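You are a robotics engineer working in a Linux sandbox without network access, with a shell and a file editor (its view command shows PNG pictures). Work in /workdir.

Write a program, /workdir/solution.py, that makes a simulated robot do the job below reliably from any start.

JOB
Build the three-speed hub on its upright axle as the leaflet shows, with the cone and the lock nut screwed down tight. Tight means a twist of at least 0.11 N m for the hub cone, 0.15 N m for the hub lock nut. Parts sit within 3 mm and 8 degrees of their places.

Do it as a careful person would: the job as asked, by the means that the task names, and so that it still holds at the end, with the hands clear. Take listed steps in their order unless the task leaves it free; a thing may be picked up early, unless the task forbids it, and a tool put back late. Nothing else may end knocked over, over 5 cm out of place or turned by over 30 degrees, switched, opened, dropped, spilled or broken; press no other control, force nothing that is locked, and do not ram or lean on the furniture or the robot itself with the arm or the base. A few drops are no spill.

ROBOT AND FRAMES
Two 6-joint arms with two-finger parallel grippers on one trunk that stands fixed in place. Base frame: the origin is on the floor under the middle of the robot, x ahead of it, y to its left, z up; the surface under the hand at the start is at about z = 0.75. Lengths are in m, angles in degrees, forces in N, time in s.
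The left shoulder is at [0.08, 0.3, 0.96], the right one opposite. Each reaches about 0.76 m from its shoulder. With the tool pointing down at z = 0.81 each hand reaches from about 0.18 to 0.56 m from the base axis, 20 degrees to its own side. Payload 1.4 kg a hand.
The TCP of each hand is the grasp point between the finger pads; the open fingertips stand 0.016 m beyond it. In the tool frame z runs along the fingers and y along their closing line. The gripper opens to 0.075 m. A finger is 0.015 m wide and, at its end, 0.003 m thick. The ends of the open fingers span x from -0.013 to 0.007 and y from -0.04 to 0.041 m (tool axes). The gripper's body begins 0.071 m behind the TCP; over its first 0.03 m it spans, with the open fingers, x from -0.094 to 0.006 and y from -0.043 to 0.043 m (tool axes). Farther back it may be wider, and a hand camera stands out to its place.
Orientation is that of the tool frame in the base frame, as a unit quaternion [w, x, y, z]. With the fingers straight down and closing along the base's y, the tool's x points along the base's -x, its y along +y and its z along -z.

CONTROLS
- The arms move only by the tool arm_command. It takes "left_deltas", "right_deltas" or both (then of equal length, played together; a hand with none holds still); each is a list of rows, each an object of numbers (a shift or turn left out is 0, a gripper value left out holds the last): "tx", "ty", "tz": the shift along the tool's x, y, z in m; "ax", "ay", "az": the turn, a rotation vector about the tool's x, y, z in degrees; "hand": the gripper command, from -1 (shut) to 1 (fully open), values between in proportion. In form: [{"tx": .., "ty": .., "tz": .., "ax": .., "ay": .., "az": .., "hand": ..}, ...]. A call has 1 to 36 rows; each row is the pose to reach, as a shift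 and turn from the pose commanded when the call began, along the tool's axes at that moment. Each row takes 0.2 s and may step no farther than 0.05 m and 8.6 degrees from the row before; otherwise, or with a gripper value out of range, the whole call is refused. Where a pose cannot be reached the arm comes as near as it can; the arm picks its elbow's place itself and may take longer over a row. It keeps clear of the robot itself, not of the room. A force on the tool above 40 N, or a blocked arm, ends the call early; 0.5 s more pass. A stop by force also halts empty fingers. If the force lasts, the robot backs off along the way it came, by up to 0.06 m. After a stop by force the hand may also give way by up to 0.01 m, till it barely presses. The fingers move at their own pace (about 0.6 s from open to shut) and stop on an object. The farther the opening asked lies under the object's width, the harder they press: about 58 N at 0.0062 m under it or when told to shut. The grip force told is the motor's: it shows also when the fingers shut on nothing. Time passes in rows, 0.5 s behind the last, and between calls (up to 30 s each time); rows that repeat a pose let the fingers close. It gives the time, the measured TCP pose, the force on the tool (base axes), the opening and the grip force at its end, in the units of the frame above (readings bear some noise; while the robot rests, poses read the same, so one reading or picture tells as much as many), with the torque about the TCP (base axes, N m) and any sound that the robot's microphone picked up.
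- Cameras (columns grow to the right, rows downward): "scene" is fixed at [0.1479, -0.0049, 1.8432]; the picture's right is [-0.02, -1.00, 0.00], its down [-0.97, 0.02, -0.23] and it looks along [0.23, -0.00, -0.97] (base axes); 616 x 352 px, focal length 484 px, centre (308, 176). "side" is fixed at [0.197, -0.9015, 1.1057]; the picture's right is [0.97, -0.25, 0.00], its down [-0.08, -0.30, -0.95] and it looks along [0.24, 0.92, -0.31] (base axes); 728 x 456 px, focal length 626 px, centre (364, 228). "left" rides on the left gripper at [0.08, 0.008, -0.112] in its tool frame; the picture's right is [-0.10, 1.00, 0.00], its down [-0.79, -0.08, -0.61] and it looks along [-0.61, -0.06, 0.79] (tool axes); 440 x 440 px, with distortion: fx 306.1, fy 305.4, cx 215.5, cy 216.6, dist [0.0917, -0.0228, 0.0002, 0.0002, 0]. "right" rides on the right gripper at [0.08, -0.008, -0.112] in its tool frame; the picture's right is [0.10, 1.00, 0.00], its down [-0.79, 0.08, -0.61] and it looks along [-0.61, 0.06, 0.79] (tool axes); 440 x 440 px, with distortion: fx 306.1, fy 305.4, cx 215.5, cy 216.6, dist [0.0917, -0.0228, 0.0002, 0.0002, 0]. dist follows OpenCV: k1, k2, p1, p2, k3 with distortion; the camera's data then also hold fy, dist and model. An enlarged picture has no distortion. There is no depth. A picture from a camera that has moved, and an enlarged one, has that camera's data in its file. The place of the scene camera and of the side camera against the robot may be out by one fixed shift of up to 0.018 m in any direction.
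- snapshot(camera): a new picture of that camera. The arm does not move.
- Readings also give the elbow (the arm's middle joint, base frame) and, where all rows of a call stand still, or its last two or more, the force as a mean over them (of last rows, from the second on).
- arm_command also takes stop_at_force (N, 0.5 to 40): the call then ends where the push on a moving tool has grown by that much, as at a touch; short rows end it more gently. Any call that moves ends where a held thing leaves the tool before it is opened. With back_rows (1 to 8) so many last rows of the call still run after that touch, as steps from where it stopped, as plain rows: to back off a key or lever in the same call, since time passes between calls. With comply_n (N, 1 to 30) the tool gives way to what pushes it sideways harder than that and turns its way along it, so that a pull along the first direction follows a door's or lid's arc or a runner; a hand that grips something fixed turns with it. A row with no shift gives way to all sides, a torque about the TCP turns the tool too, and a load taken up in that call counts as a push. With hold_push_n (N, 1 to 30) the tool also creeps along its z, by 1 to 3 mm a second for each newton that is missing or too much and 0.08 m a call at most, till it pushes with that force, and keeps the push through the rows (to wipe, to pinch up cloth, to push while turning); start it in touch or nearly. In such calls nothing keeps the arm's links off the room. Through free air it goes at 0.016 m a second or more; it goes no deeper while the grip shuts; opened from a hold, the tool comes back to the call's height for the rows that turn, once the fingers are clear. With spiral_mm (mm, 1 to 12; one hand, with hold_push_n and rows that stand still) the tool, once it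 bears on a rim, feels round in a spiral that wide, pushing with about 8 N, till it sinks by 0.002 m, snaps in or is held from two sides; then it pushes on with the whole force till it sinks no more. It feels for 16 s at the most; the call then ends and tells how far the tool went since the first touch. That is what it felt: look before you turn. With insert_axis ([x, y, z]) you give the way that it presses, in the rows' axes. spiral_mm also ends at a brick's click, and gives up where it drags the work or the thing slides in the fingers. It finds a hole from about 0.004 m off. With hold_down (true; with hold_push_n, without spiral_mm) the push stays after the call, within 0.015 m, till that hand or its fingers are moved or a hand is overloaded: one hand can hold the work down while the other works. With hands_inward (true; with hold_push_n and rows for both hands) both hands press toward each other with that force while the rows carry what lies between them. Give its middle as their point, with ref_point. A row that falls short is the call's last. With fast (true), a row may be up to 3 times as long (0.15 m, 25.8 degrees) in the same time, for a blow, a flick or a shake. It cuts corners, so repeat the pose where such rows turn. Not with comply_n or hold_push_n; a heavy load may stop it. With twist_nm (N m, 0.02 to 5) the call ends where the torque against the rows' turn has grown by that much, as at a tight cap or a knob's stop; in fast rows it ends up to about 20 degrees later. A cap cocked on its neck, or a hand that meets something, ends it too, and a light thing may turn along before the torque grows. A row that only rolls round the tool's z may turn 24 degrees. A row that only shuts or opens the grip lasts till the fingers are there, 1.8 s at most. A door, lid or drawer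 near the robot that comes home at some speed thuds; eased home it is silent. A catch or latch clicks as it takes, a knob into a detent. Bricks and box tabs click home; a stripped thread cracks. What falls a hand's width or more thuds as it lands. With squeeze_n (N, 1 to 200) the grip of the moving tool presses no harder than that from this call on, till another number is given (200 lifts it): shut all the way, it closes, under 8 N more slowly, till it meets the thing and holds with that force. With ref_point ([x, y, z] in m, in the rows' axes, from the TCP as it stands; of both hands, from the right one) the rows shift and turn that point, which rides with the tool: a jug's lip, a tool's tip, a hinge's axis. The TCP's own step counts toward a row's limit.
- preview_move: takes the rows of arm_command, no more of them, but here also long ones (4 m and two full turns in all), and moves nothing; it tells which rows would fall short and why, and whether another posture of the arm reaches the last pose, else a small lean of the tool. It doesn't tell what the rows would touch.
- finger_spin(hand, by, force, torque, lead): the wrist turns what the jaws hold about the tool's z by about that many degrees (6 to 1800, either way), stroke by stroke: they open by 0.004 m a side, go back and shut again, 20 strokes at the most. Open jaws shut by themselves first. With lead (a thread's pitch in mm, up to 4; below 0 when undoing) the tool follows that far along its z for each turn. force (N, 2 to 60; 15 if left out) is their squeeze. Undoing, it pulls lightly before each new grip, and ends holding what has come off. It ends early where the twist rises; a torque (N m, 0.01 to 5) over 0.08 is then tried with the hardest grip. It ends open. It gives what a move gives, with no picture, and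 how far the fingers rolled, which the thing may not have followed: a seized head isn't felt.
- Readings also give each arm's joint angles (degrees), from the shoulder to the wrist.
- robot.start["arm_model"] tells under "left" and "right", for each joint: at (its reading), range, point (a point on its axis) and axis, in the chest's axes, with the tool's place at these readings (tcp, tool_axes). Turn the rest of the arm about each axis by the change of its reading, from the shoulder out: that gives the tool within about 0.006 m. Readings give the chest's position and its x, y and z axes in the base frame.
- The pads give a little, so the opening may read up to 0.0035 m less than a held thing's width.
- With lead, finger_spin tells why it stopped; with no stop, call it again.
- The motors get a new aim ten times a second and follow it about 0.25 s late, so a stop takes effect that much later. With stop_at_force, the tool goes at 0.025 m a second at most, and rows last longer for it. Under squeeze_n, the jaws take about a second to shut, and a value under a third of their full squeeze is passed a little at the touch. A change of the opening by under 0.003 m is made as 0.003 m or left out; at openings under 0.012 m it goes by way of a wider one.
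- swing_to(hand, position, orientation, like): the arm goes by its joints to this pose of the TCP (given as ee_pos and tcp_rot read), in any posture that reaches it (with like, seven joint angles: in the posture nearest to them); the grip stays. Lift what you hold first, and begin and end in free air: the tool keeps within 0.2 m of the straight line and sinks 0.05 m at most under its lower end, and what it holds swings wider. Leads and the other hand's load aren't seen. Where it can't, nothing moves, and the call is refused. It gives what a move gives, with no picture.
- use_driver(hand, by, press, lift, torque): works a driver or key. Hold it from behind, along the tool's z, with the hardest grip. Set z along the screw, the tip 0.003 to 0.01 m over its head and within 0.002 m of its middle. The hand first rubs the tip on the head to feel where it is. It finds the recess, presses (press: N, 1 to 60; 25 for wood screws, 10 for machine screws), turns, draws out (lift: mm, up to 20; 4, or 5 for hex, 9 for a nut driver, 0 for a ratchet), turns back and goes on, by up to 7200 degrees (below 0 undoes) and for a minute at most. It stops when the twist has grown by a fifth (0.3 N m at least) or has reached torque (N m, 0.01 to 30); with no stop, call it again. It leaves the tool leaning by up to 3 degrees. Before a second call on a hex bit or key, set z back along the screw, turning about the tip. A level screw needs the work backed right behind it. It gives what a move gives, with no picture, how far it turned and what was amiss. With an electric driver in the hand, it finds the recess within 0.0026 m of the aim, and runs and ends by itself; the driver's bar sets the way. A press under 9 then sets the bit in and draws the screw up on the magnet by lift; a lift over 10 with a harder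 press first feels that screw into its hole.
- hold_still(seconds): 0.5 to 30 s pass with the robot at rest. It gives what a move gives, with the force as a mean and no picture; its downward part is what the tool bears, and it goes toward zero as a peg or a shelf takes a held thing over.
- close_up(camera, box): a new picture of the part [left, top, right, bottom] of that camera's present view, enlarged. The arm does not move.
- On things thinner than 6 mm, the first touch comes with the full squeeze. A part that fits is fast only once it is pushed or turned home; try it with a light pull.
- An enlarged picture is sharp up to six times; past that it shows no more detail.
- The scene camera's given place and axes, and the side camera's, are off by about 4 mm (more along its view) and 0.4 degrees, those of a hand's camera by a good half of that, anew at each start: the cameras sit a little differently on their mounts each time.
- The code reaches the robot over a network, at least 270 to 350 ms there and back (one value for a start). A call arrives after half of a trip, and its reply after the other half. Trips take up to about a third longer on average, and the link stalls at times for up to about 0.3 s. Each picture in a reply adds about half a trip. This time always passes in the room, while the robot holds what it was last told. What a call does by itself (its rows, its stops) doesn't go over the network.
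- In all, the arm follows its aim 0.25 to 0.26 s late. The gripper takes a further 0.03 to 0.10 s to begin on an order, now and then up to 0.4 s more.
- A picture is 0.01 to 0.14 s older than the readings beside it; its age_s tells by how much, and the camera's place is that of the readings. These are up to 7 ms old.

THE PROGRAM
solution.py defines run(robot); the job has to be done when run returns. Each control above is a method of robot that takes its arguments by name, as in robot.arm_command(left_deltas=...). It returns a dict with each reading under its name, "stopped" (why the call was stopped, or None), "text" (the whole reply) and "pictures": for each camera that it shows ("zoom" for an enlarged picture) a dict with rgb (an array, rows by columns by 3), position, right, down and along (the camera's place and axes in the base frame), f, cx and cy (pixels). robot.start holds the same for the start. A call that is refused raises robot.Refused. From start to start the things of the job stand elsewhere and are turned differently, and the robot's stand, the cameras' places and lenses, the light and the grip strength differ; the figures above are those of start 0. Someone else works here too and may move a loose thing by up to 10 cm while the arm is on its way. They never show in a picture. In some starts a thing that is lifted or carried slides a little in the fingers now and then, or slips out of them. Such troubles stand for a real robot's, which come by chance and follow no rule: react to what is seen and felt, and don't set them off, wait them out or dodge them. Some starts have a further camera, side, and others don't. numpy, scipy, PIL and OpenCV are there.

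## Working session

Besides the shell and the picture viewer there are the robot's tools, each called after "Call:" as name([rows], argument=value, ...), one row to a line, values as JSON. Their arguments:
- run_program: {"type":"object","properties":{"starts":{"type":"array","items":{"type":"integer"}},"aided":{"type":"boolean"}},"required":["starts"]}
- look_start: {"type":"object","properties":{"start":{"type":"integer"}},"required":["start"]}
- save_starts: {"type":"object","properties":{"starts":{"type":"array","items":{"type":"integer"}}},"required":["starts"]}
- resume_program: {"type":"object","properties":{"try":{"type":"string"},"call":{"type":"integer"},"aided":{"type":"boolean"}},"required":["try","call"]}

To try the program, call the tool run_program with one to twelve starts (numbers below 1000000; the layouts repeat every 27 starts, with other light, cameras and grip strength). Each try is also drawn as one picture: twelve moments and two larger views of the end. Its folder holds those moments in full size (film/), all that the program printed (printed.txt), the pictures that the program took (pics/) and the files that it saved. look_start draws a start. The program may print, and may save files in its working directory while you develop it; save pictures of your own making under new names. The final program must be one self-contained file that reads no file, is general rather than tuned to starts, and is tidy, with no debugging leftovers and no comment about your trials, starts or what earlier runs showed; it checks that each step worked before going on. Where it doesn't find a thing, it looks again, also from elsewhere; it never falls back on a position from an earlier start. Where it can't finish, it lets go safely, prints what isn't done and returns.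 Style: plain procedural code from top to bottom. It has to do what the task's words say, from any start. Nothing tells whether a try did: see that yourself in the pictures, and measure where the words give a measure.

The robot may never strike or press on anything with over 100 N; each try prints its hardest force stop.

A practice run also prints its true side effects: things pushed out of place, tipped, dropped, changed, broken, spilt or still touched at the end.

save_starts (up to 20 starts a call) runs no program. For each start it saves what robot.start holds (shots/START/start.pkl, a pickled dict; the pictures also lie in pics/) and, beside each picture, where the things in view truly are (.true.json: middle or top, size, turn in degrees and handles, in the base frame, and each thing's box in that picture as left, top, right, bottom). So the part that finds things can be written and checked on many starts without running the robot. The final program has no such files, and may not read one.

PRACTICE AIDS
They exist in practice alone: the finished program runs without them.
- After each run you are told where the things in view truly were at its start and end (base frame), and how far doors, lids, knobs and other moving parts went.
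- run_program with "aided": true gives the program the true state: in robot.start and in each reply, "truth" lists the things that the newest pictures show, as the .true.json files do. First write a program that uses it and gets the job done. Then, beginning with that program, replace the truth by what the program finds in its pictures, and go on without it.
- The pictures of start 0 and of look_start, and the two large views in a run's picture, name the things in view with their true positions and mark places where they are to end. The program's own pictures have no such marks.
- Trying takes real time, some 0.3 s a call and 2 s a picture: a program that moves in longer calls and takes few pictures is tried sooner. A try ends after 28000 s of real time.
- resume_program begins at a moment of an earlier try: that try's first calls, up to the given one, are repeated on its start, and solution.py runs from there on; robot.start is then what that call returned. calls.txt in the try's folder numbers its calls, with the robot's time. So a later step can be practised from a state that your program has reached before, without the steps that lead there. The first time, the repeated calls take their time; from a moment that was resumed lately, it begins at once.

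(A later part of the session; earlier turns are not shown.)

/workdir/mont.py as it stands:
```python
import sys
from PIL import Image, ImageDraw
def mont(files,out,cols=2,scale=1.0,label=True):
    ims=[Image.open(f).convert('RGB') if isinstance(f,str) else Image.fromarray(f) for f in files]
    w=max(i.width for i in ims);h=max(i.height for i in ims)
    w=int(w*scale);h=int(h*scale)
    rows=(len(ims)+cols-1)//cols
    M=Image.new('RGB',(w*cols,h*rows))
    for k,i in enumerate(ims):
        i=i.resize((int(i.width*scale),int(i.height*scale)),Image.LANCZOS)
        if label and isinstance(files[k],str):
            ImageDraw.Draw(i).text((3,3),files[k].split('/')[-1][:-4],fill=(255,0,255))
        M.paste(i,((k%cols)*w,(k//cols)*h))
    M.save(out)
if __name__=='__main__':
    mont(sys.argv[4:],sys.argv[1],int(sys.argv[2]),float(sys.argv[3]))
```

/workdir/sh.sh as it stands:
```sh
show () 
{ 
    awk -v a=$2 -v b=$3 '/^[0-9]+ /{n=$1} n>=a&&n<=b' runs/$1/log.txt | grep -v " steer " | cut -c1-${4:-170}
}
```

```bash
cd /workdir; sed -n 331,600p src/i_handle.py
```

```text
        held, seat = held_pose(arm), job.stand if base is None else base.pose @ pose(base.kind.height * UP)
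        seat = seat if part.base is None else part.base.pose @ part.seat
        error = difference(upright(seat, height, seat if kind in (PLATE, PAWL) else held), held)
        note("line up", error)
        centred = np.hypot(*error[:2]) < tolerance * slack
        if centred and abs(error[2]) < max(2, tolerance) and np.abs(error[3:]).max() < 1.2 * slack:
            return
        home_in(arm, inverse(arm.bias) @ nudged(held, error) @ inverse(arm.grip), 0.8 * tolerance * slack)
    raise Trouble(f"the {kind.name} can't be lined up")


def deepest(job, arm):
    """How low the held part can be brought before the hand meets the axle or the hub. A pawl has to get between its stops."""
    kind, height = arm.held.kind, held_height(arm)
    points, solids = obstacles(job, arm), gripper_solids(kind.width + FINGER_GAP)
    tool = raised(arm.bias @ tool_now(arm), -height)
    least = min(0.3 if kind is PAWL else 2.0, clearance(job, raised(tool, height), solids, points) - 0.5)
    while height > SEATS[kind.name] and clearance(job, raised(tool, height - 1), solids, points) > least:
        height -= 1
    return max(height, SEATS[kind.name] + 4 * (kind is SMALL_CAGE))


def pass_gate(job, arm, gate, tolerance):
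    """Gets the held part past a rim at the height gate.

    The ball ring tips in the fingers when pressed on a rim, so it is tried lightly and lined up anew before it is wiggled.
    """
    kind = arm.held.kind
    for attempt in range(5):
        line_up(job, arm, gate + 3.2, tolerance)
        line = held_pose(arm)
        height = max(gate - 5, deepest(job, arm))
        lightly = kind is BALL_RING and attempt < 3
        if lower(arm, height, 2.5, 4, 6 + attempt) if lightly else work_down(arm, height, 3, 4):
            beside = np.hypot(*(held_pose(arm) - line)[:2, 3]) > tolerance + 6
            if not beside and (kind is not BALL_RING or np.abs(look_in_hand(job, arm)[3:5]).max() < 4):
                return
        move(arm, raised(arm.aim, max(0, tool_now(arm)[2, 3] - arm.aim[2, 3]) + gate + 10 - held_height(arm)), step=6, settle=0)
        look_in_hand(job, arm)
    raise Trouble(f"the {kind.name} does not go on")


def bring_home(job, arm, gates):
    """Takes the held part through its gates down to its seat, or as near to it as the hand can go."""
    kind = arm.held.kind
    for gate, tolerance in gates:
        if held_height(arm) > gate + 20:
            work_down(arm, gate + 7, 35, near=3)
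        pass_gate(job, arm, gate, tolerance)
    if kind in (CONE, NUT):
        lower(arm, SEATS[kind.name], 7)
    else:
        work_down(arm, deepest(job, arm), 10, near=2)


def turn_by_planets(view, T):
    """How far the carrier has turned from pose T (camera frame), told by where the brass tops of its planets show."""
    tops = np.concatenate([apply(pin, np.c_[circle(4.2, corners=16), np.full(16, PLANET.height)]) for pin in PLANET_PINS])
    yellow = cv2.GaussianBlur(view.rgb[..., 1] * np.float32(np.exp(-view.arm.grey[1])) - view.rgb[..., 2], (0, 0), 4)
    return max(range(-60, 60), key=lambda turn: sample(yellow, to_pixels(view, apply(T @ spin(turn), tops))[None]).mean())


def look_at_hub(job, arm, part, rise=2.0, twist=5.0):
    """Measures a part on the hub against the axle, searching within rise and twist. Returns the share of its edges found."""
    kind, other = part.kind, other_arm(job, arm)
    focus = apply(part.pose, (kind.middle, 0, kind.height / 2 + 8))
    view = close_up(arm, focus, max(2 * kind.radius, kind.height + 2 * rise) + 40)
    riders = [rider for rider in job.parts if rider.fitted and rider.base is part]
    screens = screens_near(job, focus, part, *riders)[:-1] + [(gripper_solids(other.width, 0.8), tool_now(other))]
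    spread = np.r_[0.4, 0.4, 2, 1, 1, 4 if kind.period else 0.01, np.full(3, 0.4 if at_post(arm) else 1.5)]
    bias = arm.bias if at_post(arm) else np.eye(4)
    seat = job.stand if part.base is None else part.base.pose @ part.seat
    lowest = TABLE + SEATS[kind.name]
    guess = upright(seat, max(part.pose[2, 3], lowest) - TABLE, part.pose)
    if kind is CARRIER and fitted(job, GEAR_RING):
        guess, twist = guess @ spin(turn_by_planets(view, inverse(bias @ view.eye) @ guess)), 5
        note("planets", heading(guess[:, 0]) % 120)

    def layout(x, start):
        back = inverse(pose(x[6:]) @ bias @ view.eye)
        shapes = [(kind.shape, back @ nudged(start, x[:6])), (AXLE, back @ job.stand)]
        covers = [(shape, back @ T) for shape, T in screens] + [view.hand]
        covers += [(rider.kind.shape, shapes[0][1] @ inverse(part.pose) @ rider.pose) for rider in riders]
        return [(view, shape, T, covers + [shapes[1 - k]]) for k, (shape, T) in enumerate(shapes)]

    twist = min(twist, kind.period / 2)
    starts = [raised(guess, z) @ spin(turn) for z in np.arange(-(rise // 1.5), rise // 1.5 + 1) * 1.5
              for turn in np.arange(-(twist // 5), twist // 5 + 1) * 5 if guess[2, 3] + z > lowest - 1.6]
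    starts = sorted(starts, key=lambda start: -edge_score(*layout(np.zeros(9), start)[0]))[:2]
    fits = [(start, *fit_edges(lambda x: layout(x, start), spread)) for start in starts]
    start, x, _, found = max(fits, key=lambda fit: fit[3][0])
    note("hub", layout(x, start), kind.name, np.r_[difference(nudged(start, x[:6]), job.stand)[:3], lean_of(nudged(start, x[:6])), heading(nudged(start, x[:6])[:, 0])], x[6:], np.array(found))
    if found[0] > 0.35:
        arm.bias = bias if at_post(arm) else pose(x[6:])
        set_pose(job, part, nudged(start, x[:6]))
    return found[0]


# ---------------------------------------------------------------- turning things about the axle

def grip_pose(arm, part, yaw, pitch):
    """The tool's pose for a part on the axle: a little high, to stay off what is under it."""
    return inverse(arm.bias) @ pose(middle_of(part) + (-part.kind.middle, 0, 1)) @ hold_of(part.kind, yaw, pitch)


def grip_on_axle(arm, part, yaw, pitch, squeeze):
    """Shuts the fingers on a part that sits on the axle; higher up, if they catch something wider below it."""
    kind, opening, goal = part.kind, arm.opening, grip_pose(arm, part, yaw, pitch)
    width = width_of(kind, yaw - heading(part.pose[:, 0]))
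    for _ in range(4):
        steer(arm, goal, 1.5)
        if abs(goal[2, 3] - tool_now(arm)[2, 3]) > 1.8:
            home_in(arm, goal, 1.5, 0)
        set_fingers(arm, 0, squeeze_n=squeeze)
        note("grip", arm.width, arm.reply[arm.side + "_grasp_force"], arm.reply[arm.side + "_ft_torque"])
        if -4.5 < arm.width - width < (1.2 if kind is NUT else 3):
            return
        goal = raised(goal, 1.5 if arm.width > width else -1)
        set_fingers(arm, opening)
    raise Trouble(f"the fingers missed the {kind.name}")


def swing(arm, part, pitch, first, last, lead=0.0, **options):
    """Swings the hand about the axle from one heading to another, sinking by lead for each turn clockwise."""
    offset = arm.aim[:3, 3] - grip_pose(arm, part, first, pitch)[:3, 3]
    yaws = np.linspace(first, last, int(np.ceil(abs(last - first) / 7.5)) + 1)
    poses = [pose(offset * (0, 0, 1) + UP * lead * (yaw - first) / 360) @ grip_pose(arm, part, yaw, pitch) for yaw in yaws]
    return follow(arm, between(arm, arm.aim, poses[1], 20, 8)[:-1] + poses[1:], **options) if len(poses) > 1 else True


def straddle(job, way, part, yaw):
    """Brings the open fingers down on both sides of a part that sits on the axle."""
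    arm, kind = way.arm, part.kind
    park(job, other_arm(job, arm))
    set_fingers(arm, width_of(kind, yaw - heading(part.pose[:, 0])) + 2 * (FINGER_GAP if kind in (PLANET, PAWL) else SWING_GAP))
    arm.bias = np.eye(4)
    above = min(kind.height - kind.band[0] + 8, 14)
    travel(job, arm, raised(grip_pose(arm, part, yaw, way.pitch), above))
    look_at_hub(job, arm, part)
    steer(arm, raised(grip_pose(arm, part, yaw, way.pitch), above - 4), 1.5, 2)
    move(arm, raised(arm.aim, 5 - above), step=5, settle=0)


def bear_down(arm, depth):
    """Aims the tool below its place, so that a part that has not yet taken its thread is not lifted off while it is turned."""
    move(arm, raised(arm.aim, min(0, tool_now(arm)[2, 3] - depth - arm.aim[2, 3])), settle=0)


def stroke(job, way, part, first, last, squeeze, lead=0.0, **options):
    """Grips a part on the axle, turns it, and lets it go. Returns the turn, and whether a growing twist ended it."""
    arm, kind = way.arm, part.kind
    grip_on_axle(arm, part, first, way.pitch, squeeze)
    if lead and above_seat(part) > 5:
        bear_down(arm, 5)
    start = yaw_of(tool_now(arm))
    swing(arm, part, way.pitch, first, last, lead, **options)
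    turned, stopped = wrap(yaw_of(tool_now(arm)) - start), "torque grew" in (arm.reply["stopped"] or "")
    note("stroke", turned, arm.reply[arm.side + "_ft_torque"], arm.reply[arm.side + "_force"], arm.width, difference(tool_now(arm), arm.aim), arm.reply["stopped"])
    set_fingers(arm, kind.width + 2 * SWING_GAP)
    set_pose(job, part, raised(part.pose, lead * turned / 360) @ spin(turned))
    return turned, stopped


def doorway(way, yaw):
    """The heading nearest to yaw along which the hand has reach to spare for coming to the hub and leaving it."""
    middle = (way.low + way.high) / 2
    return float(np.clip(yaw, middle - 25, middle + 25))


def leave_hub(job, way, part, yaw):
    swing(way.arm, part, way.pitch, yaw, doorway(way, yaw))
    move(way.arm, raised(way.arm.aim, 16), step=8, settle=0)
    park(job, way.arm)


def turn_on_axle(job, part, angle):
    """Turns the carrier or the pawl plate by its rim."""
    way, goal = choose_swing(job, part), heading(part.pose[:, 0]) + angle
    middle = (way.low + way.high) / 2
    at = doorway(way, middle - angle / 2)
    straddle(job, way, part, at)
    for _ in range(8):
        left = wrap(goal - heading(part.pose[:, 0]))
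        if abs(left) < 5:
            break
        half = np.clip(left, way.low - way.high, way.high - way.low) / 2
        swing(way.arm, part, way.pitch, at, middle - half)
        stroke(job, way, part, middle - half, middle + half, 15)
        at = middle + half
        look_at_hub(job, way.arm, part, 0, 10)
    leave_hub(job, way, part, at)


def screw_down(job, part):
    """Screws the cone or the nut down, stroke by stroke, until it withstands the twist in two strokes running."""
    way, kind = choose_swing(job, part), part.kind
    note("swing", way.arm.side, way.pitch, way.low, way.high)
    at, tight = doorway(way, way.high), 0
    straddle(job, way, part, at)
    for _ in range(int(10 * 360 / min(way.high - way.low - 30, 120)) + 4):
        first = way.high - ((way.high - heading(part.pose[:, 0])) % 60 if kind is NUT else 0)
        swing(way.arm, part, way.pitch, at, first)
        turned, stopped = stroke(job, way, part, first, way.low, 32, LEAD, twist_nm=TWISTS[kind.name])
        at = first + turned
        look_at_hub(job, way.arm, part, 1.5, 30)
        tight = tight + 1 if stopped and (not tight or turned > -50) else int(stopped)
        if tight == 2:
            break
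    leave_hub(job, way, part, at)
    if tight < 2:
        raise Trouble(f"the {kind.name} does not come tight")
```

```bash
cd /workdir; cat src/k_main.py
```

```text
# ---------------------------------------------------------------- the steps of the job

def seat_held_part(job, arm, gates):
    """Lowers the held part onto the hub and lets it go there."""
    part = arm.held
    bring_home(job, arm, gates)
    let_go(arm)
    part.fitted = True
    if part.kind.name not in TWISTS:
        part.pose = raised(part.pose, -above_seat(part))


def fit_part(job, part, way):
    """Takes a part from the table to its seat."""
    kind, arm, watcher = part.kind, way.arm, other_arm(job, way.arm)
    note("WAY", kind.name, arm.side, way.pitch, way.grip, way.gap, way.yaw, way.cost)
    base, seat, yaw = free_pins(job, kind)[0], None, way.yaw
    if base is not None:
        watch(job, watcher)
        look_at_hub(job, watcher, base, 0, 10)
        turn = base_turn(job, kind, yaw, way.grip)[0]
        if abs(turn) > 12 and kind is PLATE:
            raise Trouble("the planet carrier has turned")
        if abs(turn) > 6 and kind is not PLATE:
            turn_on_axle(job, base, turn)
        turn, seat = base_turn(job, kind, yaw, way.grip)
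        yaw -= turn
    part.base, part.seat, part.way = base, seat, SimpleNamespace(arm=arm, pitch=way.pitch, low=yaw, high=yaw)
    take(job, part, way)
    short = pose(-12 * toward(yaw) * (kind in (PLANET, PAWL)))
    travel(job, arm, short @ over_seat(job, kind, yaw, way.grip, GATES[kind.name][0][0] + 12) @ inverse(arm.grip))
    watch(job, watcher)
    look_in_hand(job, arm)
    seat_held_part(job, arm, GATES[kind.name])


def rescue(job):
    """Moves a part away from the stand that the growing hub would shut in. Tells whether it has moved one."""
    stuck = [part for part in job.parts if not part.fitted and hemmed_in(job, part)]
    for part in stuck:
        if job.tried.count("rescue") < 4 and (pick := choose_rescue(job, part)):
            note("RESCUE", part.kind.name, pick.arm.side, pick.pitch, pick.grip, pick.gap, pick.lowest)
            job.tried.append("rescue")
            take(job, part, pick)
            set_aside(job, pick.arm)
            park(job, pick.arm)
            return True
    if stuck and "second look" not in job.tried:
        job.tried.append("second look")
        raise Lost(stuck[0], "lies too near the stand")
    return False


def fetch(job, kind):
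    """Brings a part of this kind to the hub or, if no hand can do that well in one go, to a better place on the table."""
    if not lying(job, kind) and job.tried.count("search") < 2:
        job.tried.append("search")
        search(job)
    if rescue(job):
        return
    wanted = sum(other is kind for other in ORDER) - len(fitted(job, kind))
    parts, berths = sorted(lying(job, kind), key=lambda part: -part.score)[:wanted], {}
    if not parts:
        raise Trouble(f"no {kind.name} is to be seen")
    for gap in (FINGER_GAP, 2.5, 1.5):
        ways = [(way, part) for part in parts if (way := choose_way(job, part, part.pose, berths, gap))]
        way, nearest = min(ways, key=lambda option: option[0].cost, default=(None, None))
        cost = np.inf if way is None else way.cost - 2 * job.tried.count("relay")
        for part in parts if cost > awkward(kind) else ():
            if relay := choose_relay(job, part, berths, gap, cost - 2.5):
                note("RELAY", kind.name, relay.arm.side, relay.pitch, relay.grip, gap, relay.at[:2, 3], cost)
                job.tried += ["relay", relay.spot]
                take(job, part, relay)
                put_down(job, relay.arm, relay.at)
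                return park(job, relay.arm)
        if way is not None:
            return fit_part(job, nearest, way)
    raise Lost(parts[0], "lies where no hand can take it")


def find_on_hub(job, part):
    """Measures with both cameras how high a part sits on its axle or pin. Tells whether it is there at all."""
    arms = sorted(job.arms, key=at_post)
    for arm in arms:
        watch(job, arm)
    if part.kind in (PLANET, PAWL):
        look_at_hub(job, arms[-1], part.base, 0, 25)
    if max(look_at_hub(job, arm, part, rise, twist) for arm, rise, twist in zip(arms[::-1], (9, 3), (25, 5))) > 0.5:
        return True
    half = (GATES[part.kind.name][0][0] + 2 - SEATS[part.kind.name]) / 2
    for arm in arms:
        part.pose = raised(part.pose, half - above_seat(part))
        if look_at_hub(job, arm, part, half + 1.5, 0 if part.kind.period < 60 else 15) > 0.5:
            return True
    if part.kind is PAWL:
        part.pose = raised(part.pose, 1.5 - above_seat(part))
        return any(look_at_hub(job, arm, part, 1.5, 180) > 0.5 for arm in arms)
    return False


def askew(part):
    """Tells whether a pawl has swung out from between its stops."""
    return part.kind is PAWL and abs(wrap(heading(part.pose[:, 0]) - heading((part.base.pose @ part.seat)[:, 0]))) > 12


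def reseat(job, part):
    """Takes hold of a part that hangs above its seat and brings it down. One that sits askew or keeps hanging is taken off."""
    kind = part.kind
    way = part.way if kind in (PLANET, PAWL) else choose_swing(job, part, 0)
    arm, yaws = way.arm, wrap(heading(part.pose[:, 0]) + np.array(kind.grips))
    yaw = yaws[np.abs(wrap(yaws - (way.low + way.high) / 2)).argmin()]
    straddle(job, way, part, yaw)
    grip_on_axle(arm, part, yaw, way.pitch, 200)
    arm.held, arm.grip, part.fitted = part, inverse(arm.bias @ tool_now(arm)) @ part.pose, False
    arm.hold = inverse(arm.grip)
    job.tried.append("reseat")
    if askew(part) or job.tried.count("reseat") % 3 == 0:
        raise Trouble(f"the {kind.name} has to come off again")
    watch(job, other_arm(job, arm))
    seat_held_part(job, arm, [gate for gate in GATES[kind.name] if gate[0] < held_height(arm) + 3])


def secure(job, part):
    """Checks a part that has been put on the hub, and works it home if need be. Tells whether it is done."""
    if not find_on_hub(job, part):
        raise Lost(part, "is not on the hub")
    threaded = part.kind.name in TWISTS
    if threaded and above_seat(part) < 8:
        screw_down(job, part)
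        if find_on_hub(job, part) and above_seat(part) < 1.2:
            return True
        raise Trouble(f"the {part.kind.name} is tight short of its seat")
    if above_seat(part) < 1.6 and not askew(part):
        return True
    note("HUNG", part.kind.name, above_seat(part))
    reseat(job, part)
    return False


def set_aside(job, arm):
    """Lifts the held part clear and sets it down on a free spot of the table."""
    part, hold = arm.held, arm.hold
    rise = AXLE_TIP + 10 if over_hub(job, held_pose(arm)) else 20
    if held_height(arm) < rise:
        ease(arm)
        move(arm, raised(arm.aim, rise - held_height(arm) + 8), step=8)
    for spot in free_spots(job, part):
        at = pose((*spot, TABLE), (0, 0, bearing(arm, spot) - yaw_of(hold))) @ pose((-part.kind.middle, 0, 0))
        if best_grips(job, arm, part, at, pitch_of(hold), [round(yaw_of(hold)) % 360]):
            make_room(job, arm, raised(at, 25) @ hold)
            if plan_route(job, arm, arm.aim, raised(at, 25) @ hold):
                return put_down(job, arm, at)
    raise Trouble(f"there is no room to put the {part.kind.name} down")


def back_off(job, arm):
    """Moves the tool a little way up, outward or back, wherever that gives it more room."""
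    solids, points = riding_solids(arm), obstacles(job, arm)
    for shift in ((0, 0, 30), (0, 50 * arm.outward, 10), (-40, 0, 10)):
        start = arm.aim
        gaps = [clearance(job, pose(np.multiply(shift, share)) @ start, solids, points) for share in np.linspace(0, 1, 6)]
        if reaches(arm, pose(shift) @ start, 1) and min(gaps) > min(gaps[0], 6) - 1.5:
            move(arm, pose(shift) @ start, step=8, settle=0)


def free_hand(job, arm):
    """Empties a hand without dropping anything, and parks it."""
    if arm.held:
        set_aside(job, arm)
    elif arm.opening == 0 and arm.width > 3:
        ease(arm)
        set_fingers(arm, arm.width + 2 * FINGER_GAP)
    if arm.aim[2, 3] < TABLE + AXLE_TIP + 20 and reaches(arm, raised(arm.aim, 25), 1):
        move(arm, raised(arm.aim, 25), step=8, settle=0)
    park(job, arm)


def free_hands(job):
    """Frees both hands, the lower one first; one that is hemmed in backs off and waits for the other."""
    waiting = sorted(job.arms, key=lambda arm: arm.aim[2, 3])
    for _ in range(6):
        arm = waiting.pop(0)
        try:
            free_hand(job, arm)
        except Lost:
            raise
        except Trouble:
            back_off(job, arm)
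            waiting.append(arm)
        if not waiting:
            return
    raise Trouble("the hands can't get clear")


def look_again(job, part):
    """Looks for a part that got lost: on the hub if it was lost over it, then on the table round there."""
    place = middle_of(part)
    if place[2] > TABLE + 25 and over_hub(job, part.pose, 100):
        part.pose, part.fitted = job.stand if part.base is None else part.base.pose @ part.seat, True
        part.pose = raised(part.pose, -above_seat(part))
        job.parts.append(part)
        if find_on_hub(job, part):
            return
        job.parts.pop()
    search(job, place)
    search(job)


def build(job, kind):
    """Does one step of the leaflet, setting right what goes wrong on the way. Tells whether it got done."""
    before, job.tried = len(fitted(job, kind)), []
    lost, upset = None, False
    for _ in range(14):
        try:
            if upset:
                free_hands(job)
                upset = False
            if lost is not None:
                part, lost = lost, None
                look_again(job, part)
            if len(fitted(job, kind)) == before:
                fetch(job, kind)
            elif secure(job, part := next(part for part in fitted(job, kind) if not part.done)):
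                part.done = True
                return True
        except Trouble as trouble:
            print(f"Trouble: {trouble}.")
            upset = True
            if isinstance(trouble, Lost):
                lost = trouble.part
                job.parts = [part for part in job.parts if part is not lost]
    return False


def survey(job):
    """Learns the arms' errors, and finds the stand, the table's edges, the leaflet and the parts."""
    calibrate(job)
    for arm in job.arms:
        arm.lookouts = lookouts(arm)
    search(job, mapping=True)
    for arm in job.arms:
        arm.post = find_post(job, arm)
    note("MISSING", [kind.name for kind in missing(job)], len(job.parts), "STAND", job.stand[:2, 3])


def clear_hands(job):
    """Leaves both hands empty and parked. A part that can't be carried off is set down where it is."""
    for _ in range(3):
        try:
            return free_hands(job)
        except Trouble as trouble:
            print(f"Trouble: {trouble}.")
        for arm in job.arms:
            if arm.held:
                with suppress(Trouble):
                    lower(arm, -3, 10)
                    let_go(arm)


def run(robot):
    cv2.setNumThreads(1)
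    job = SimpleNamespace(arms=[make_arm(robot, side) for side in ("right", "left")], parts=[], stand=None, sightings=[],
                          tried=[], fixed_points=np.zeros((0, 3)), table=np.zeros((2, 2)), leaflet=(), walls=walls())
    steps = list(ORDER)
    try:
        survey(job)
        note("checkpoint", job, 0)
        while steps and build(job, steps[0]):
            steps.pop(0)
            note("checkpoint", job, len(ORDER) - len(steps))
    except (Trouble, robot.Refused) as trouble:
        print(f"Trouble: {trouble}.")
    clear_hands(job)
    print("Not done: " + ", ".join(kind.name for kind in steps) + "." if steps else "The hub is built and screwed tight.")
```

```bash
cd /workdir; . ./sh.sh; ls runs | tail -14; show 045_start326 370 440 200 | head -120
```

```text
044_start320
044_start323
045_start324
045_start325
045_start326
045_start330
045_start342
045_start346
045_start348
045_start349
045_start376
045_start401
045_start417
045_start420
372 513 measure [-0.2 0. 0.1 0. -0. -0.1 -0.3 -0. -0.5 0.2 -0.3 0.1] [0.77 0.47 0.79 0.71]
372 513 line up [0.56 0.48 -0.36 0.4 0.45 0.]
375 518 lower 87.3 [0.5 0.3 92.9 1.5] [-0.1 0.6 89.4 1.2] [-0.3 -0.4 87.8 0.7]
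379 522 lower 63.4 [0.2 0.2 78.2 0.6] [-0.3 0.9 72.1 0.4] [-0.4 0.4 67.7 0.6] [-0. -0. 63.6 2.6]
384 530 anchor left stand 0.85 [0.38 -0.5 -0.16 0.14 0.07 0.01]
385 530 hub sliding clutch [0.58 0.03 63.44 0.09 -6.72] [0.5 -0.7 0.02] [0.8 0.79]
386 530 hub sliding clutch [0.3 -0.58 63.79 0.25 -6.83] [-0.21 0.17 0.22] [0.79 0.8]
CHECKPOINT 5 call 386 t 529.7
387 530 preview right [317.98 47.66 766.35] 40.0 40.0 3 every row is in reach
388 530 preview right [317.98 55.17 766.35] -40.0 40.0 5 right hand would fall short: row 4, 5 (row 4: the arm would meet the other arm; short by 0.034 m and 14.0 degrees; another posture of the arm r
389 530 preview right [200.58 117.05 766.73] 168.32 35.0 6 right hand would fall short: row 5, 6 (row 5: the arm would meet the other arm; short by 0.026 m and 12.0 degrees; no clear posture reaches t
390 530 preview right [201.08 116.95 766.35] 168.32 40.0 6 right hand would fall short: row 5, 6 (row 5: the arm would meet the other arm; short by 0.011 m and 5.0 degrees; another posture of the arm 
390 530 WAY planet carrier right 35 70 4.0 16.69 5.65
395 544 look right planet carrier 0.77 [0.21 -2.23 0.22 0.08 0.19 0.53]
   [call 399 arm_command] stopped=None ["right hand out of reach, approached as far as the arm can: row 1 (row 1: the arm would meet the robot's body; short by 0.003 m and 0.0 degrees)"]
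Trouble: the right hand met something.
400 552 adrift right True [0.39 -2.85 -12.41 -0.6 0.29 -0.04]
404 561 preview right [317.98 47.66 766.35] 40.0 40.0 5 every row is in reach
405 561 preview right [317.98 55.17 766.35] -40.0 40.0 7 every row is in reach
406 561 preview right [200.58 117.05 766.73] 168.32 35.0 7 right hand would fall short: row 7 (row 7: the arm would meet the robot's body; short by 0.006 m and 0.0 degrees; no clear posture reaches th
407 561 preview right [201.08 116.95 766.35] 168.32 40.0 7 right hand would fall short: row 6 (row 6: joint 4 at its end (1 is at the shoulder); short by 0.01 m and 3.0 degrees; another posture of the
408 561 preview right [200.58 117.05 766.73] 168.32 35.0 7 right hand would fall short: row 7 (row 7: the arm would meet the robot's body; short by 0.006 m and 0.0 degrees; no clear posture reaches th
409 561 preview right [201.08 116.95 766.35] 168.32 40.0 7 right hand would fall short: row 6 (row 6: joint 4 at its end (1 is at the shoulder); short by 0.01 m and 3.0 degrees; another posture of the
409 561 RELAY planet carrier right 40 70 4.0 [420. -147.32] 6.1
Trouble: the right arm has no clear way.
411 566 preview right [317.98 47.66 766.35] 40.0 40.0 5 every row is in reach
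412 566 preview right [317.98 55.17 766.35] -40.0 40.0 7 every row is in reach
413 566 preview right [200.58 117.05 766.73] 168.32 35.0 7 right hand would fall short: row 7 (row 7: the arm would meet the robot's body; short by 0.006 m and 0.0 degrees; no clear posture reaches th
414 566 preview right [201.08 116.95 766.35] 168.32 40.0 7 right hand would fall short: row 6 (row 6: joint 4 at its end (1 is at the shoulder); short by 0.01 m and 3.0 degrees; another posture of the
414 566 WAY planet carrier right 40 70 4.0 16.69 6.8
Trouble: the right arm has no clear way.
416 571 preview right [317.98 47.66 766.35] 40.0 40.0 5 every row is in reach
417 571 preview right [317.98 55.17 766.35] -40.0 40.0 7 every row is in reach
418 571 preview right [200.58 117.05 766.73] 168.32 35.0 7 right hand would fall short: row 7 (row 7: the arm would meet the robot's body; short by 0.006 m and 0.0 degrees; no clear posture reaches th
419 571 preview right [201.08 116.95 766.35] 168.32 40.0 7 right hand would fall short: row 6 (row 6: joint 4 at its end (1 is at the shoulder); short by 0.01 m and 3.0 degrees; another posture of the
419 571 WAY planet carrier right 40 70 4.0 16.69 7.5
Trouble: the right arm has no clear way.
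421 576 preview right [317.98 47.66 766.35] 40.0 40.0 5 every row is in reach
422 576 preview right [317.98 55.17 766.35] -40.0 40.0 7 every row is in reach
423 576 preview right [200.58 117.05 766.73] 168.32 35.0 7 right hand would fall short: row 7 (row 7: the arm would meet the robot's body; short by 0.006 m and 0.0 degrees; no clear posture reaches th
424 576 preview right [201.08 116.95 766.35] 168.32 40.0 7 right hand would fall short: row 6 (row 6: joint 4 at its end (1 is at the shoulder); short by 0.01 m and 3.0 degrees; another posture of the
425 576 preview right [200.58 117.05 766.73] 168.32 35.0 7 right hand would fall short: row 7 (row 7: the arm would meet the robot's body; short by 0.006 m and 0.0 degrees; no clear posture reaches th
426 576 preview right [201.08 116.95 766.35] 168.32 40.0 7 right hand would fall short: row 6 (row 6: joint 4 at its end (1 is at the shoulder); short by 0.01 m and 3.0 degrees; another posture of the
426 576 RELAY planet carrier right 40 70 4.0 [400. -167.32] 6.2
Trouble: the right arm has no clear way.
428 583 preview right [317.98 47.66 766.35] 40.0 40.0 5 every row is in reach
429 583 preview right [317.98 55.17 766.35] -40.0 40.0 7 every row is in reach
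430 583 preview right [200.58 117.05 766.73] 168.32 35.0 7 right hand would fall short: row 7 (row 7: the arm would meet the robot's body; short by 0.006 m and 0.0 degrees; no clear posture reaches th
431 583 preview right [201.08 116.95 766.35] 168.32 40.0 7 right hand would fall short: row 6 (row 6: joint 4 at its end (1 is at the shoulder); short by 0.01 m and 3.0 degrees; another posture of the
431 583 WAY planet carrier right 40 70 4.0 16.69 8.9
Trouble: the right arm has no clear way.
433 588 preview right [317.98 47.66 766.35] 40.0 40.0 5 every row is in reach
434 588 preview right [317.98 55.17 766.35] -40.0 40.0 7 every row is in reach
435 588 preview right [200.58 117.05 766.73] 168.32 35.0 7 right hand would fall short: row 7 (row 7: the arm would meet the robot's body; short by 0.006 m and 0.0 degrees; no clear posture reaches th
436 588 preview right [201.08 116.95 766.35] 168.32 40.0 7 right hand would fall short: row 6 (row 6: joint 4 at its end (1 is at the shoulder); short by 0.01 m and 3.0 degrees; another posture of the
436 588 WAY planet carrier right 40 70 4.0 16.69 9.6
Trouble: the right arm has no clear way.
438 594 preview right [317.98 47.66 766.35] 40.0 40.0 5 every row is in reach
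439 594 preview right [317.98 55.17 766.35] -40.0 40.0 7 every row is in reach
440 594 preview right [200.58 117.05 766.73] 168.32 35.0 7 right hand would fall short: row 7 (row 7: the arm would meet the robot's body; short by 0.006 m and 0.0 degrees; no clear posture reaches th
```

```bash
cd /workdir; . ./sh.sh; show 045_start417 1020 1120 200 | head -150; cat zdev.py | head -150
```

```text
1023 1422 look left blue pawl 0.89 [-0.29 -0.15 -0.02 -0.52 0.27 0.46]
1024 1424 width 17.2 59.2
1026 1426 hand left blue pawl 0.95 [-0.3 -0.54 -0.45 -0.58 -0.08 0.68]
1030 1437 anchor right stand 0.82 [-0.69 0.75 0.19 -0.16 0.07 0.01]
1031 1437 hand left blue pawl 0.86 [-0.52 0.46 0.33 0.82 0.63 0.78]
1033 1437 measure [0.2 -0.1 -0.2 0.5 0.1 0.7 0.7 -1. -0.5 0.4 0.6 -0.5 -0.2 -0.5 -0.2 -0. -0.3 0.1] [0.81 0.54 0.61 0. 0.77 0.61]
1033 1437 line up [9.04 -4.73 -15.62 -0.96 -0.69 -1.05]
1039 1449 measure [0.1 -0. 0.1 -0.1 -0.2 -0.7 1.5 0.6 0.1 0.2 0.5 -0.1 -0.2 -0.6 0.2 -0.1 -0.2 -0.3] [0.85 0.66 0.62 0. 0.75 0.63]
1039 1449 line up [0.09 -3.23 0.32 -0.28 0.31 -0.02]
1045 1460 measure [0.1 -0.1 -0.1 -0.1 -0.1 0. 1.4 0.9 0. 0.5 0.7 0.3 -0.3 -0.5 0.2 -0.1 -0.2 0.1] [0.83 0.77 0.66 0.01 0.71 0.64]
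1045 1460 line up [0.14 -0.63 0.58 -0.03 0.48 0.07]
1048 1464 lower 104 [1.1 -0.4 109.1 0.5] [0.5 -0.7 106.4 1.6] [0.6 -0.1 103.9 3.7]
1049 1465 lower 99.7 [0. -0.3 100. 1.5]
1054 1472 anchor left stand 0.7 [-0.07 1.39 0.14 0.17 0.02 0.16]
1055 1472 hub pawl plate [-0.35 -0.66 91.65 0.62 -38.14] [0.22 0.63 -0.15] [0.65 0.72]
1056 1472 hub blue pawl [-12.57 8.94 99.04 0.24 -121.27] [-0.06 0.33 0.14] [0.81 0.72]
1057 1472 hub blue pawl [-12.4 8.41 98.89 0.85 -120.55] [-0.36 0.3 -0.24] [0.79 0.79]
CHECKPOINT 12 call 1057 t 1472.3
1057 1472 RELAY blue pawl right 20 270 4.0 [365.02 -30.89] inf
1060 1483 look right blue pawl 0.86 [-1.9 -1.96 0.81 -0.2 -0.39 0.58]
1066 1489 look right blue pawl 0.2 [0.67 -0.33 -0.4 0.03 -0.03 4.3]
Trouble: the blue pawl is not where it lay.
1074 1503 scan right [341. -226. 1000.] 0 [180. -400. 885. 570.] [array([772., 67., 750.])] 1442
1075 1503 identify blue pawl 0.34 | lock nut 0.08 |
1077 1507 scan right [282. -241. 999.] -1 [180. -400. 885. 570.] [array([772., 67., 750.])] 21
1078 1507 identify blue pawl 0.32 | hub cone 0.08 |
1080 1511 scan right [311. -153. 1000.] 1 [180. -400. 885. 570.] [array([772., 67., 750.])] 19443
1085 1519 scan left [410. 299. 1001.] 12 [180. -400. 885. 570.] [array([772., 67., 750.])] 11357
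1087 1523 scan left [285. 360. 999.] 0 [180. -400. 885. 570.] [array([772., 67., 750.])] 6502
1091 1529 scan right [398. -210. 999.] 12 [180. -400. 885. 570.] [array([772., 67., 750.])] 4221
1092 1529 identify blue pawl 0.31 | lock nut 0.06 |
1094 1534 scan right [226. -255. 1002.] 0 [180. -400. 885. 570.] [array([772., 67., 750.])] 2434
1095 1534 identify blue pawl 0.36 | hub cone 0.07 |
1097 1539 scan right [205. -50. 1000.] 12 [180. -400. 885. 570.] [array([772., 67., 750.])] 1207
1101 1547 scan left [513. 418. 1003.] 24 [180. -400. 885. 570.] [array([772., 67., 750.])] 905
1103 1552 scan left [182. 419. 1002.] 12 [180. -400. 885. 570.] [array([772., 67., 750.])] 618
1107 1559 scan right [226. -344. 1001.] 0 [180. -400. 885. 570.] [array([772., 67., 750.])] 575
1108 1559 identify lock nut 0.24 | planet carrier 0.12 |
1109 1559 identify lock nut 0.13 | hub cone 0.06 |
1111 1566 scan right [264. -95. 1001.] 0 [180. -400. 885. 570.] [array([772., 67., 750.])] 519
1115 1574 scan left [181. 420. 1001.] 12 [180. -400. 885. 570.] [array([772., 67., 750.])] 519
1119 1580 scan right [350. -300. 1000.] 0 [180. -400. 885. 570.] [array([772., 67., 750.])] 519

# ======== development harness
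import pickle, time, os, traceback
np.set_printoptions(precision=2, suppress=True, linewidth=200)
class Tap:
    def __init__(s, robot):
        s.r = robot; s.start = robot.start; s.Refused = robot.Refused; s.n = 0; s.t = robot.start.get('t', 0); s.wall = 0; s.log = []
    def __getattr__(s, name):
        f = getattr(s.r, name)
        def call(**k):
            t = time.time(); s.n += 1
            r = f(**k); s.wall += time.time() - t; s.t = r.get('t', s.t)
            if 'truth' in r and r['truth']: s.truth = r['truth']
            extra = [l for l in r['text'].split('\n') if any(w in l for w in ('sound', 'reach', 'heard', 'click', 'thud', 'crack', 'left the'))]
            if (r['stopped'] or extra) and name != 'preview_move': print('   [call %d %s] stopped=%s %s' % (s.n, name, r['stopped'], extra))
            return r
        return call
def new_job(robot):
    job = SimpleNamespace(arms=[make_arm(robot, s) for s in ('right', 'left')], parts=[], fixed_points=np.zeros((0, 3)), walls=TRUNK+(convex(box((-400,2000),(400,2000),(0,2000))),), leaflet=(), table=np.zeros((2,2)), foot=None, tried=[], stand=None, sightings=[])
    return job
def slim(view): return dict(rgb=view.rgb, f=view.f, centre=view.centre, stated=view.stated, eye=view.eye, tool=view.tool, side=view.arm.side, width=view.arm.width, mount=view.arm.mount)
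NAMES={'large hub ball cage':LARGE_CAGE,'sprocket driver':DRIVER,'brass ball ring':BALL_RING,'red clutch spring':SPRING,'sliding clutch':CLUTCH,'planet carrier':CARRIER,'planet gear':PLANET,'toothed gear ring':GEAR_RING,'pawl plate':PLATE,'blue pawl':PAWL,'hub shell':SHELL,'small hub ball cage':SMALL_CAGE,'hub cone':CONE,'green axle spacer':SPACER,'hub lock nut':NUT}
def fat(d):
    S=d['stated']; v=make_view(dict(rgb=d['rgb'],f=d['f'],cx=d['centre'][0]+.5,cy=d['centre'][1]+.5,right=S[:3,0],down=S[:3,1],along=S[:3,2],position=S[:3,3]/1000))
    v.eye=d['eye']; v.tool=d['tool']; v.hand=(gripper_solids(d['width'],0.8),inverse(d['mount'])); v.side=d['side']; v.arm=SimpleNamespace(width=d['width'],mount=d['mount'],side=d['side']); return v
NOTE=dict(n=0,robot=None)
def overlay(view,items,s=1,cols=((255,0,255),(0,255,255),(255,255,0),(0,255,0))):
    im=(255*(view.rgb/255.)**0.8).astype(np.uint8)
    for k,(shape,T,scr) in enumerate(items):
        p,d=visible_edges(view,shape,T,scr)
        for u in to_pixels(view,apply(T,p)).round().astype(int): im[u[1],u[0]]=cols[k%4]
    return im
PEND=[]
def note(tag,*a):
    if tag=='checkpoint': return checkpoint(a[0],str(a[1]))
    if tag=='+': PEND.append(a[0]); return
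    if tag=='first': NOTE['first']=a; return
    if tag=='steer': a=(*PEND,*a)
    if tag=='lower': a=(*a,*PEND)
    PEND.clear()
    r=NOTE['robot']; n=r.n if r else 0
    if tag in('look','hand','anchor'):
        arm,view,kind,seen,found,d=a
        cv2.imwrite(f'n{n:04d}_{tag}.jpg',overlay(view,[(kind.shape,inverse(view.eye)@seen,[view.hand])])[...,::-1]); a=(arm.side,kind.name,round(found,2),d)
    if tag=='hub':
        cv2.imwrite(f'n{n:04d}_{tag}.jpg',overlay(a[0][0][0],[q[1:] for q in a[0]])[...,::-1]); a=a[1:]
    if tag=='measure':
        E,x,f=a; h=len(E)//2
        cv2.imwrite(f'n{n:04d}_{tag}.jpg',np.hstack([overlay(e[0][0],[q[1:] for q in e]) for e in (E[:h],E[h:])])[...,::-1]); a=(x.round(1),f)+(('REFIT from',*NOTE['first']) if np.abs(NOTE['first'][0]-x[6:9]).max()>.01 else ())
    if tag=='identify':
        view,parts=a
        cv2.imwrite(f'n{n:04d}_{tag}{len(os.listdir("."))}.jpg',overlay(view,[(p.kind.shape,inverse(view.eye)@p.pose,[]) for p in parts[:1]])[...,::-1]); a=['%s %.2f |'%(p.kind.name,p.score) for p in parts[:2]]
    if tag=='scan':
        job,view,wood,looked,unknown=a
        m=np.dstack([wood*150+unknown*100,wood*120+taken_cells(job)*100,(looked&~wood)*200]).astype(np.uint8)[::-1,::-1]
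        m=cv2.resize(m,None,fx=3,fy=3,interpolation=cv2.INTER_NEAREST)[:438]; im=view.rgb.copy(); im[known_pixels(job,view,5)]//=2
        cv2.imwrite(f'n{n:04d}_{tag}.jpg',np.hstack([im[:438],m])[...,::-1]); pickle.dump((slim(view),view.arm.grey),open(f'n{n:04d}_scan.pkl','wb'))
        a=(view.arm.side,view.tool[:3,3].round(),round(pitch_of(view.tool)),job.table.ravel(),[l.corners[:4].mean(0).round() for l in job.leaflet],int(unknown.sum()))
    import re
    t=' '.join(str(round(v,2) if isinstance(v,float) else v) for v in a); t=re.sub(r' +',' ',t).replace('[ ','[').replace(' ]',']')
    print(n,round(r.t) if r else 0,tag,t,file=LOG(),flush=True)
def checkpoint(job,name):
    r=job.arms[0].robot; kinds=[p.kind for p in job.parts]
    for a in job.arms: a.robot=None; a.reply={k:v for k,v in a.reply.items() if k!='pictures'}
    for p in job.parts: p.kind=p.kind.name
    pickle.dump((job,r.n,{k:v for k,v in r.start.items()}),open(f'cp_{name}.pkl','wb'))
    for a in job.arms: a.robot=r
    for p,k in zip(job.parts,kinds): p.kind=k
    print('CHECKPOINT',name,'call',r.n,'t',r.t,flush=True)
def restore(robot,path):
    job,robot.n,robot.start=pickle.load(open(path,'rb'))
    for a in job.arms: a.robot=robot; a.hold=getattr(a,'hold',None)
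    job.fixed_points=apply(job.stand,STAND_POINTS)
    for p in job.parts:
        p.kind=[k for k in ORDER if k.name==p.kind][0]
        if p.seat is not None: p.seat=min(PINNED[p.kind.name][1],key=lambda S:np.abs(S-p.seat).sum())
    return job

_LOG=[]
def LOG():
    if not _LOG: _LOG.append(open('log.txt','w'))
    return _LOG[0]
_print=print
def print(*a,**k):
    if 'file' in k: return _print(*a,**k)
    k.pop('flush',None); _print(*a,**k,file=LOG(),flush=True)
```

```bash
cd /workdir; . ./sh.sh; awk -v a=1057 -v b=1068 '/^[0-9]+ /{n=$1} n>=a&&n<=b' runs/045_start417/log.txt; sed -n 1055,1072p runs/045_start417/calls.txt | cut -c1-300; cd runs/045_start417; python3 ../../mont.py ../../m.png 4 1 n1060_look.jpg n1066_look.jpg n1075_identify*.jpg n1092_identify*.jpg
```

```text
1057 1472 hub blue pawl [-12.4 8.41 98.89 0.85 -120.55] [-0.36 0.3 -0.24] [0.79 0.79]
CHECKPOINT 12 call 1057 t 1472.3
1057 1472 RELAY blue pawl right 20 270 4.0 [365.02 -30.89] inf
1060 1483 look right blue pawl 0.86 [-1.9 -1.96 0.81 -0.2 -0.39 0.58]
1061 1485 steer [0.3 -3.5 -4.8] [-0.5 -1.1 -0.8] [-0.5 -1.1 -0.8 -0.3 -0.1 0.5]
1065 1489 steer [-3.5 -0.6 -7.6] [-1.4 -1. 0.6] [-1.3 -1. 0.4] [-1.1 -0.8 0.4 -0.3 0.5 0.2]
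1066 1489 look right blue pawl 0.2 [0.67 -0.33 -0.4 0.03 -0.03 4.3]
Trouble: the blue pawl is not where it lay.
1055 1473.3 s close_up
1056 1474.0 s close_up
1057 1475.0 s close_up
1058 1478.3 s arm_command
1059 1482.6 s arm_command
1060 1482.9 s close_up
1061 1484.6 s arm_command
1062 1485.8 s arm_command
1063 1487.3 s arm_command
1064 1488.3 s arm_command
1065 1489.3 s arm_command
1066 1489.6 s close_up
1067 1491.6 s arm_command
1068 1494.5 s arm_command
1069 1495.6 s swing_to
1070 1498.0 s arm_command
1071 1499.0 s swing_to
1072 1500.6 s arm_command
```

View /workdir/m.png

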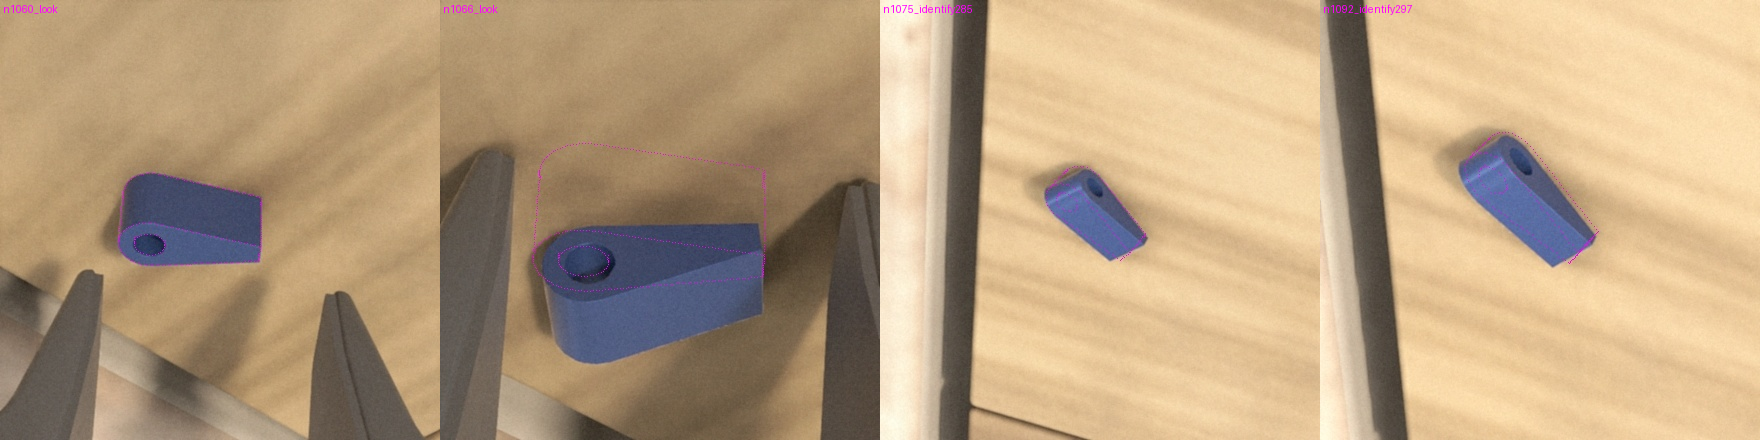

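```bash
cd /workdir; . ./sh.sh; show 045_start420 890 990 200 | head -70; ls runs/045_start420/film; ls runs/045_start420 | grep -v "^n[0-9]" 
```

```text
890 1333 hub gear ring [0.49 0.46 49.82 0.5 0.58] [-0.55 -0.72 -0.07] [0.83 0.86]
891 1333 hub gear ring [0.2 0.18 50.09 0.39 0.58] [0.09 -0.1 0.06] [0.78 0.82]
CHECKPOINT 10 call 891 t 1332.6
891 1333 WAY pawl plate right 30 60 4.0 40.72 2.45
892 1333 planets 102.75
892 1333 hub planet carrier [-0. 0.17 72.03 0.31 -14.77] [-0.47 -0.8 -0.06] [0.62 0.86]
895 1341 look right pawl plate 0.76 [1.79 -2.32 0.81 -0.16 -0.32 -0.29]
899 1346 look right pawl plate 0.72 [0.03 0.85 -0.16 -0.19 -0.33 0.18]
900 1349 width 40.1 49.4
902 1351 hand right pawl plate 0.7 [-0.5 -0.02 -0.08 -0.36 -0.36 -0.24]
902 1351 adrift right False [-4.64 -0.09 -4.95 -0.16 1.05 0.21]
   [call 904 arm_command] stopped=stopped in row 20 (right hand): the held thing left the tool; the commanded pose is now the measured one ['heard: thud', 'stopped in row 20 (right hand): the held thi
Trouble: the pawl plate slipped out of the fingers.
904 1359 adrift right True [0. 0. 0. 0. 0. 0.]
912 1373 anchor right stand 0.85 [0.01 -0.29 -0.21 -0.14 0.08 -0.07]
915 1378 anchor left stand 0.81 [-0.2 -0.03 -0.68 0.15 0.05 -0.05]
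916 1378 hub pawl plate [-0.19 0.21 88.79 0.74 -14.15] [-0. 0.01 -0.14] [0.14 0.85]
917 1378 hub pawl plate [0.32 -0.42 88.07 2.86 -15.33] [0.07 0.13 -0.32] [0.21 0.84]
918 1378 hub pawl plate [-0.22 0.09 150.85 1.26 -7.61] [0.08 0.08 -0.29] [0.24 0.84]
919 1378 hub pawl plate [0.16 0.54 145.46 0.73 -11.91] [-0.14 -0.07 -0.15] [0.19 0.85]
922 1391 scan right [306. -52. 1000.] 12 [170. -455. 890. 520.] [array([728., 56., 750.])] 1834
923 1391 identify planet carrier 0.21 | pawl plate 0.17 |
928 1402 scan left [398. 208. 1001.] 24 [170. -455. 890. 520.] [array([728., 56., 750.])] 237
929 1402 identify planet carrier 0.21 | lock nut 0.14 |
931 1407 scan left [456. 194. 1002.] 24 [170. -455. 890. 520.] [array([728., 56., 750.])] 56
933 1411 scan left [284. 239. 1001.] 0 [170. -455. 890. 520.] [array([728., 56., 750.])] 19074
937 1418 scan right [282. -241. 1000.] 0 [170. -455. 890. 520.] [array([728., 56., 750.])] 10474
939 1421 scan right [455. -194. 1000.] 12 [170. -455. 890. 520.] [array([728., 56., 750.])] 4684
940 1421 identify planet carrier 0.18 | pawl plate 0.15 |
944 1430 scan left [225. 345. 999.] 12 [170. -455. 890. 520.] [array([728., 56., 750.])] 3186
945 1430 identify sprocket driver 0.02 | pawl plate 0.02 |
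949 1438 scan right [231. -299. 999.] 0 [170. -455. 890. 520.] [array([728., 56., 750.])] 2000
950 1438 identify lock nut 0.20 | hub cone 0.12 |
952 1443 scan right [264. -94. 1000.] 0 [170. -455. 890. 520.] [array([728., 56., 750.])] 1228
953 1443 identify planet carrier 0.21 | pawl plate 0.20 |
957 1453 scan left [454. 406. 1000.] 24 [170. -455. 890. 520.] [array([728., 56., 750.])] 1138
959 1457 scan left [211. 387. 999.] 12 [170. -455. 890. 520.] [array([728., 56., 750.])] 906
963 1464 scan right [202. -49. 1000.] 12 [170. -455. 890. 520.] [array([728., 56., 750.])] 899
965 1469 scan right [226. -344. 1000.] 0 [170. -455. 890. 520.] [array([728., 56., 750.])] 808
966 1469 identify sliding clutch 0.13 | pawl plate 0.10 |
970 1478 scan left [209. 384. 1001.] 12 [170. -455. 890. 520.] [array([728., 56., 750.])] 783
974 1485 scan right [203. -50. 999.] 23 [170. -455. 890. 520.] [array([728., 56., 750.])] 782
976 1489 scan right [181. -178. 1001.] 0 [170. -455. 890. 520.] [array([728., 56., 750.])] 777
980 1497 scan left [530. 301. 1001.] 24 [170. -455. 890. 520.] [array([728., 56., 750.])] 715
984 1504 scan right [208. -386. 999.] 0 [170. -455. 890. 520.] [array([728., 56., 750.])] 713
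985 1504 identify hub cone 0.10 | lock nut 0.08 |
987 1509 scan right [396. -210. 1000.] 12 [170. -455. 890. 520.] [array([728., 56., 750.])] 690
00_0s.png
01_50s.png
02_98s.png
03_164s.png
04_257s.png
05_400s.png
06_651s.png
07_809s.png
08_996s.png
09_1230s.png
10_1520s.png
11_1825s.png
calls.txt
cp_0.pkl
cp_1.pkl
cp_10.pkl
cp_2.pkl
cp_3.pkl
cp_4.pkl
cp_5.pkl
cp_6.pkl
cp_7.pkl
cp_8.pkl
cp_9.pkl
film
film.png
log.txt
pics
printed.txt
solution.py
```

```bash
cd /workdir/runs/045_start420; python3 ../../mont.py ../../m.png 4 1 n0902_hand.jpg n0923_identify*.jpg n0929_identify*.jpg n0953_identify*.jpg
```

```text
(no output)
```

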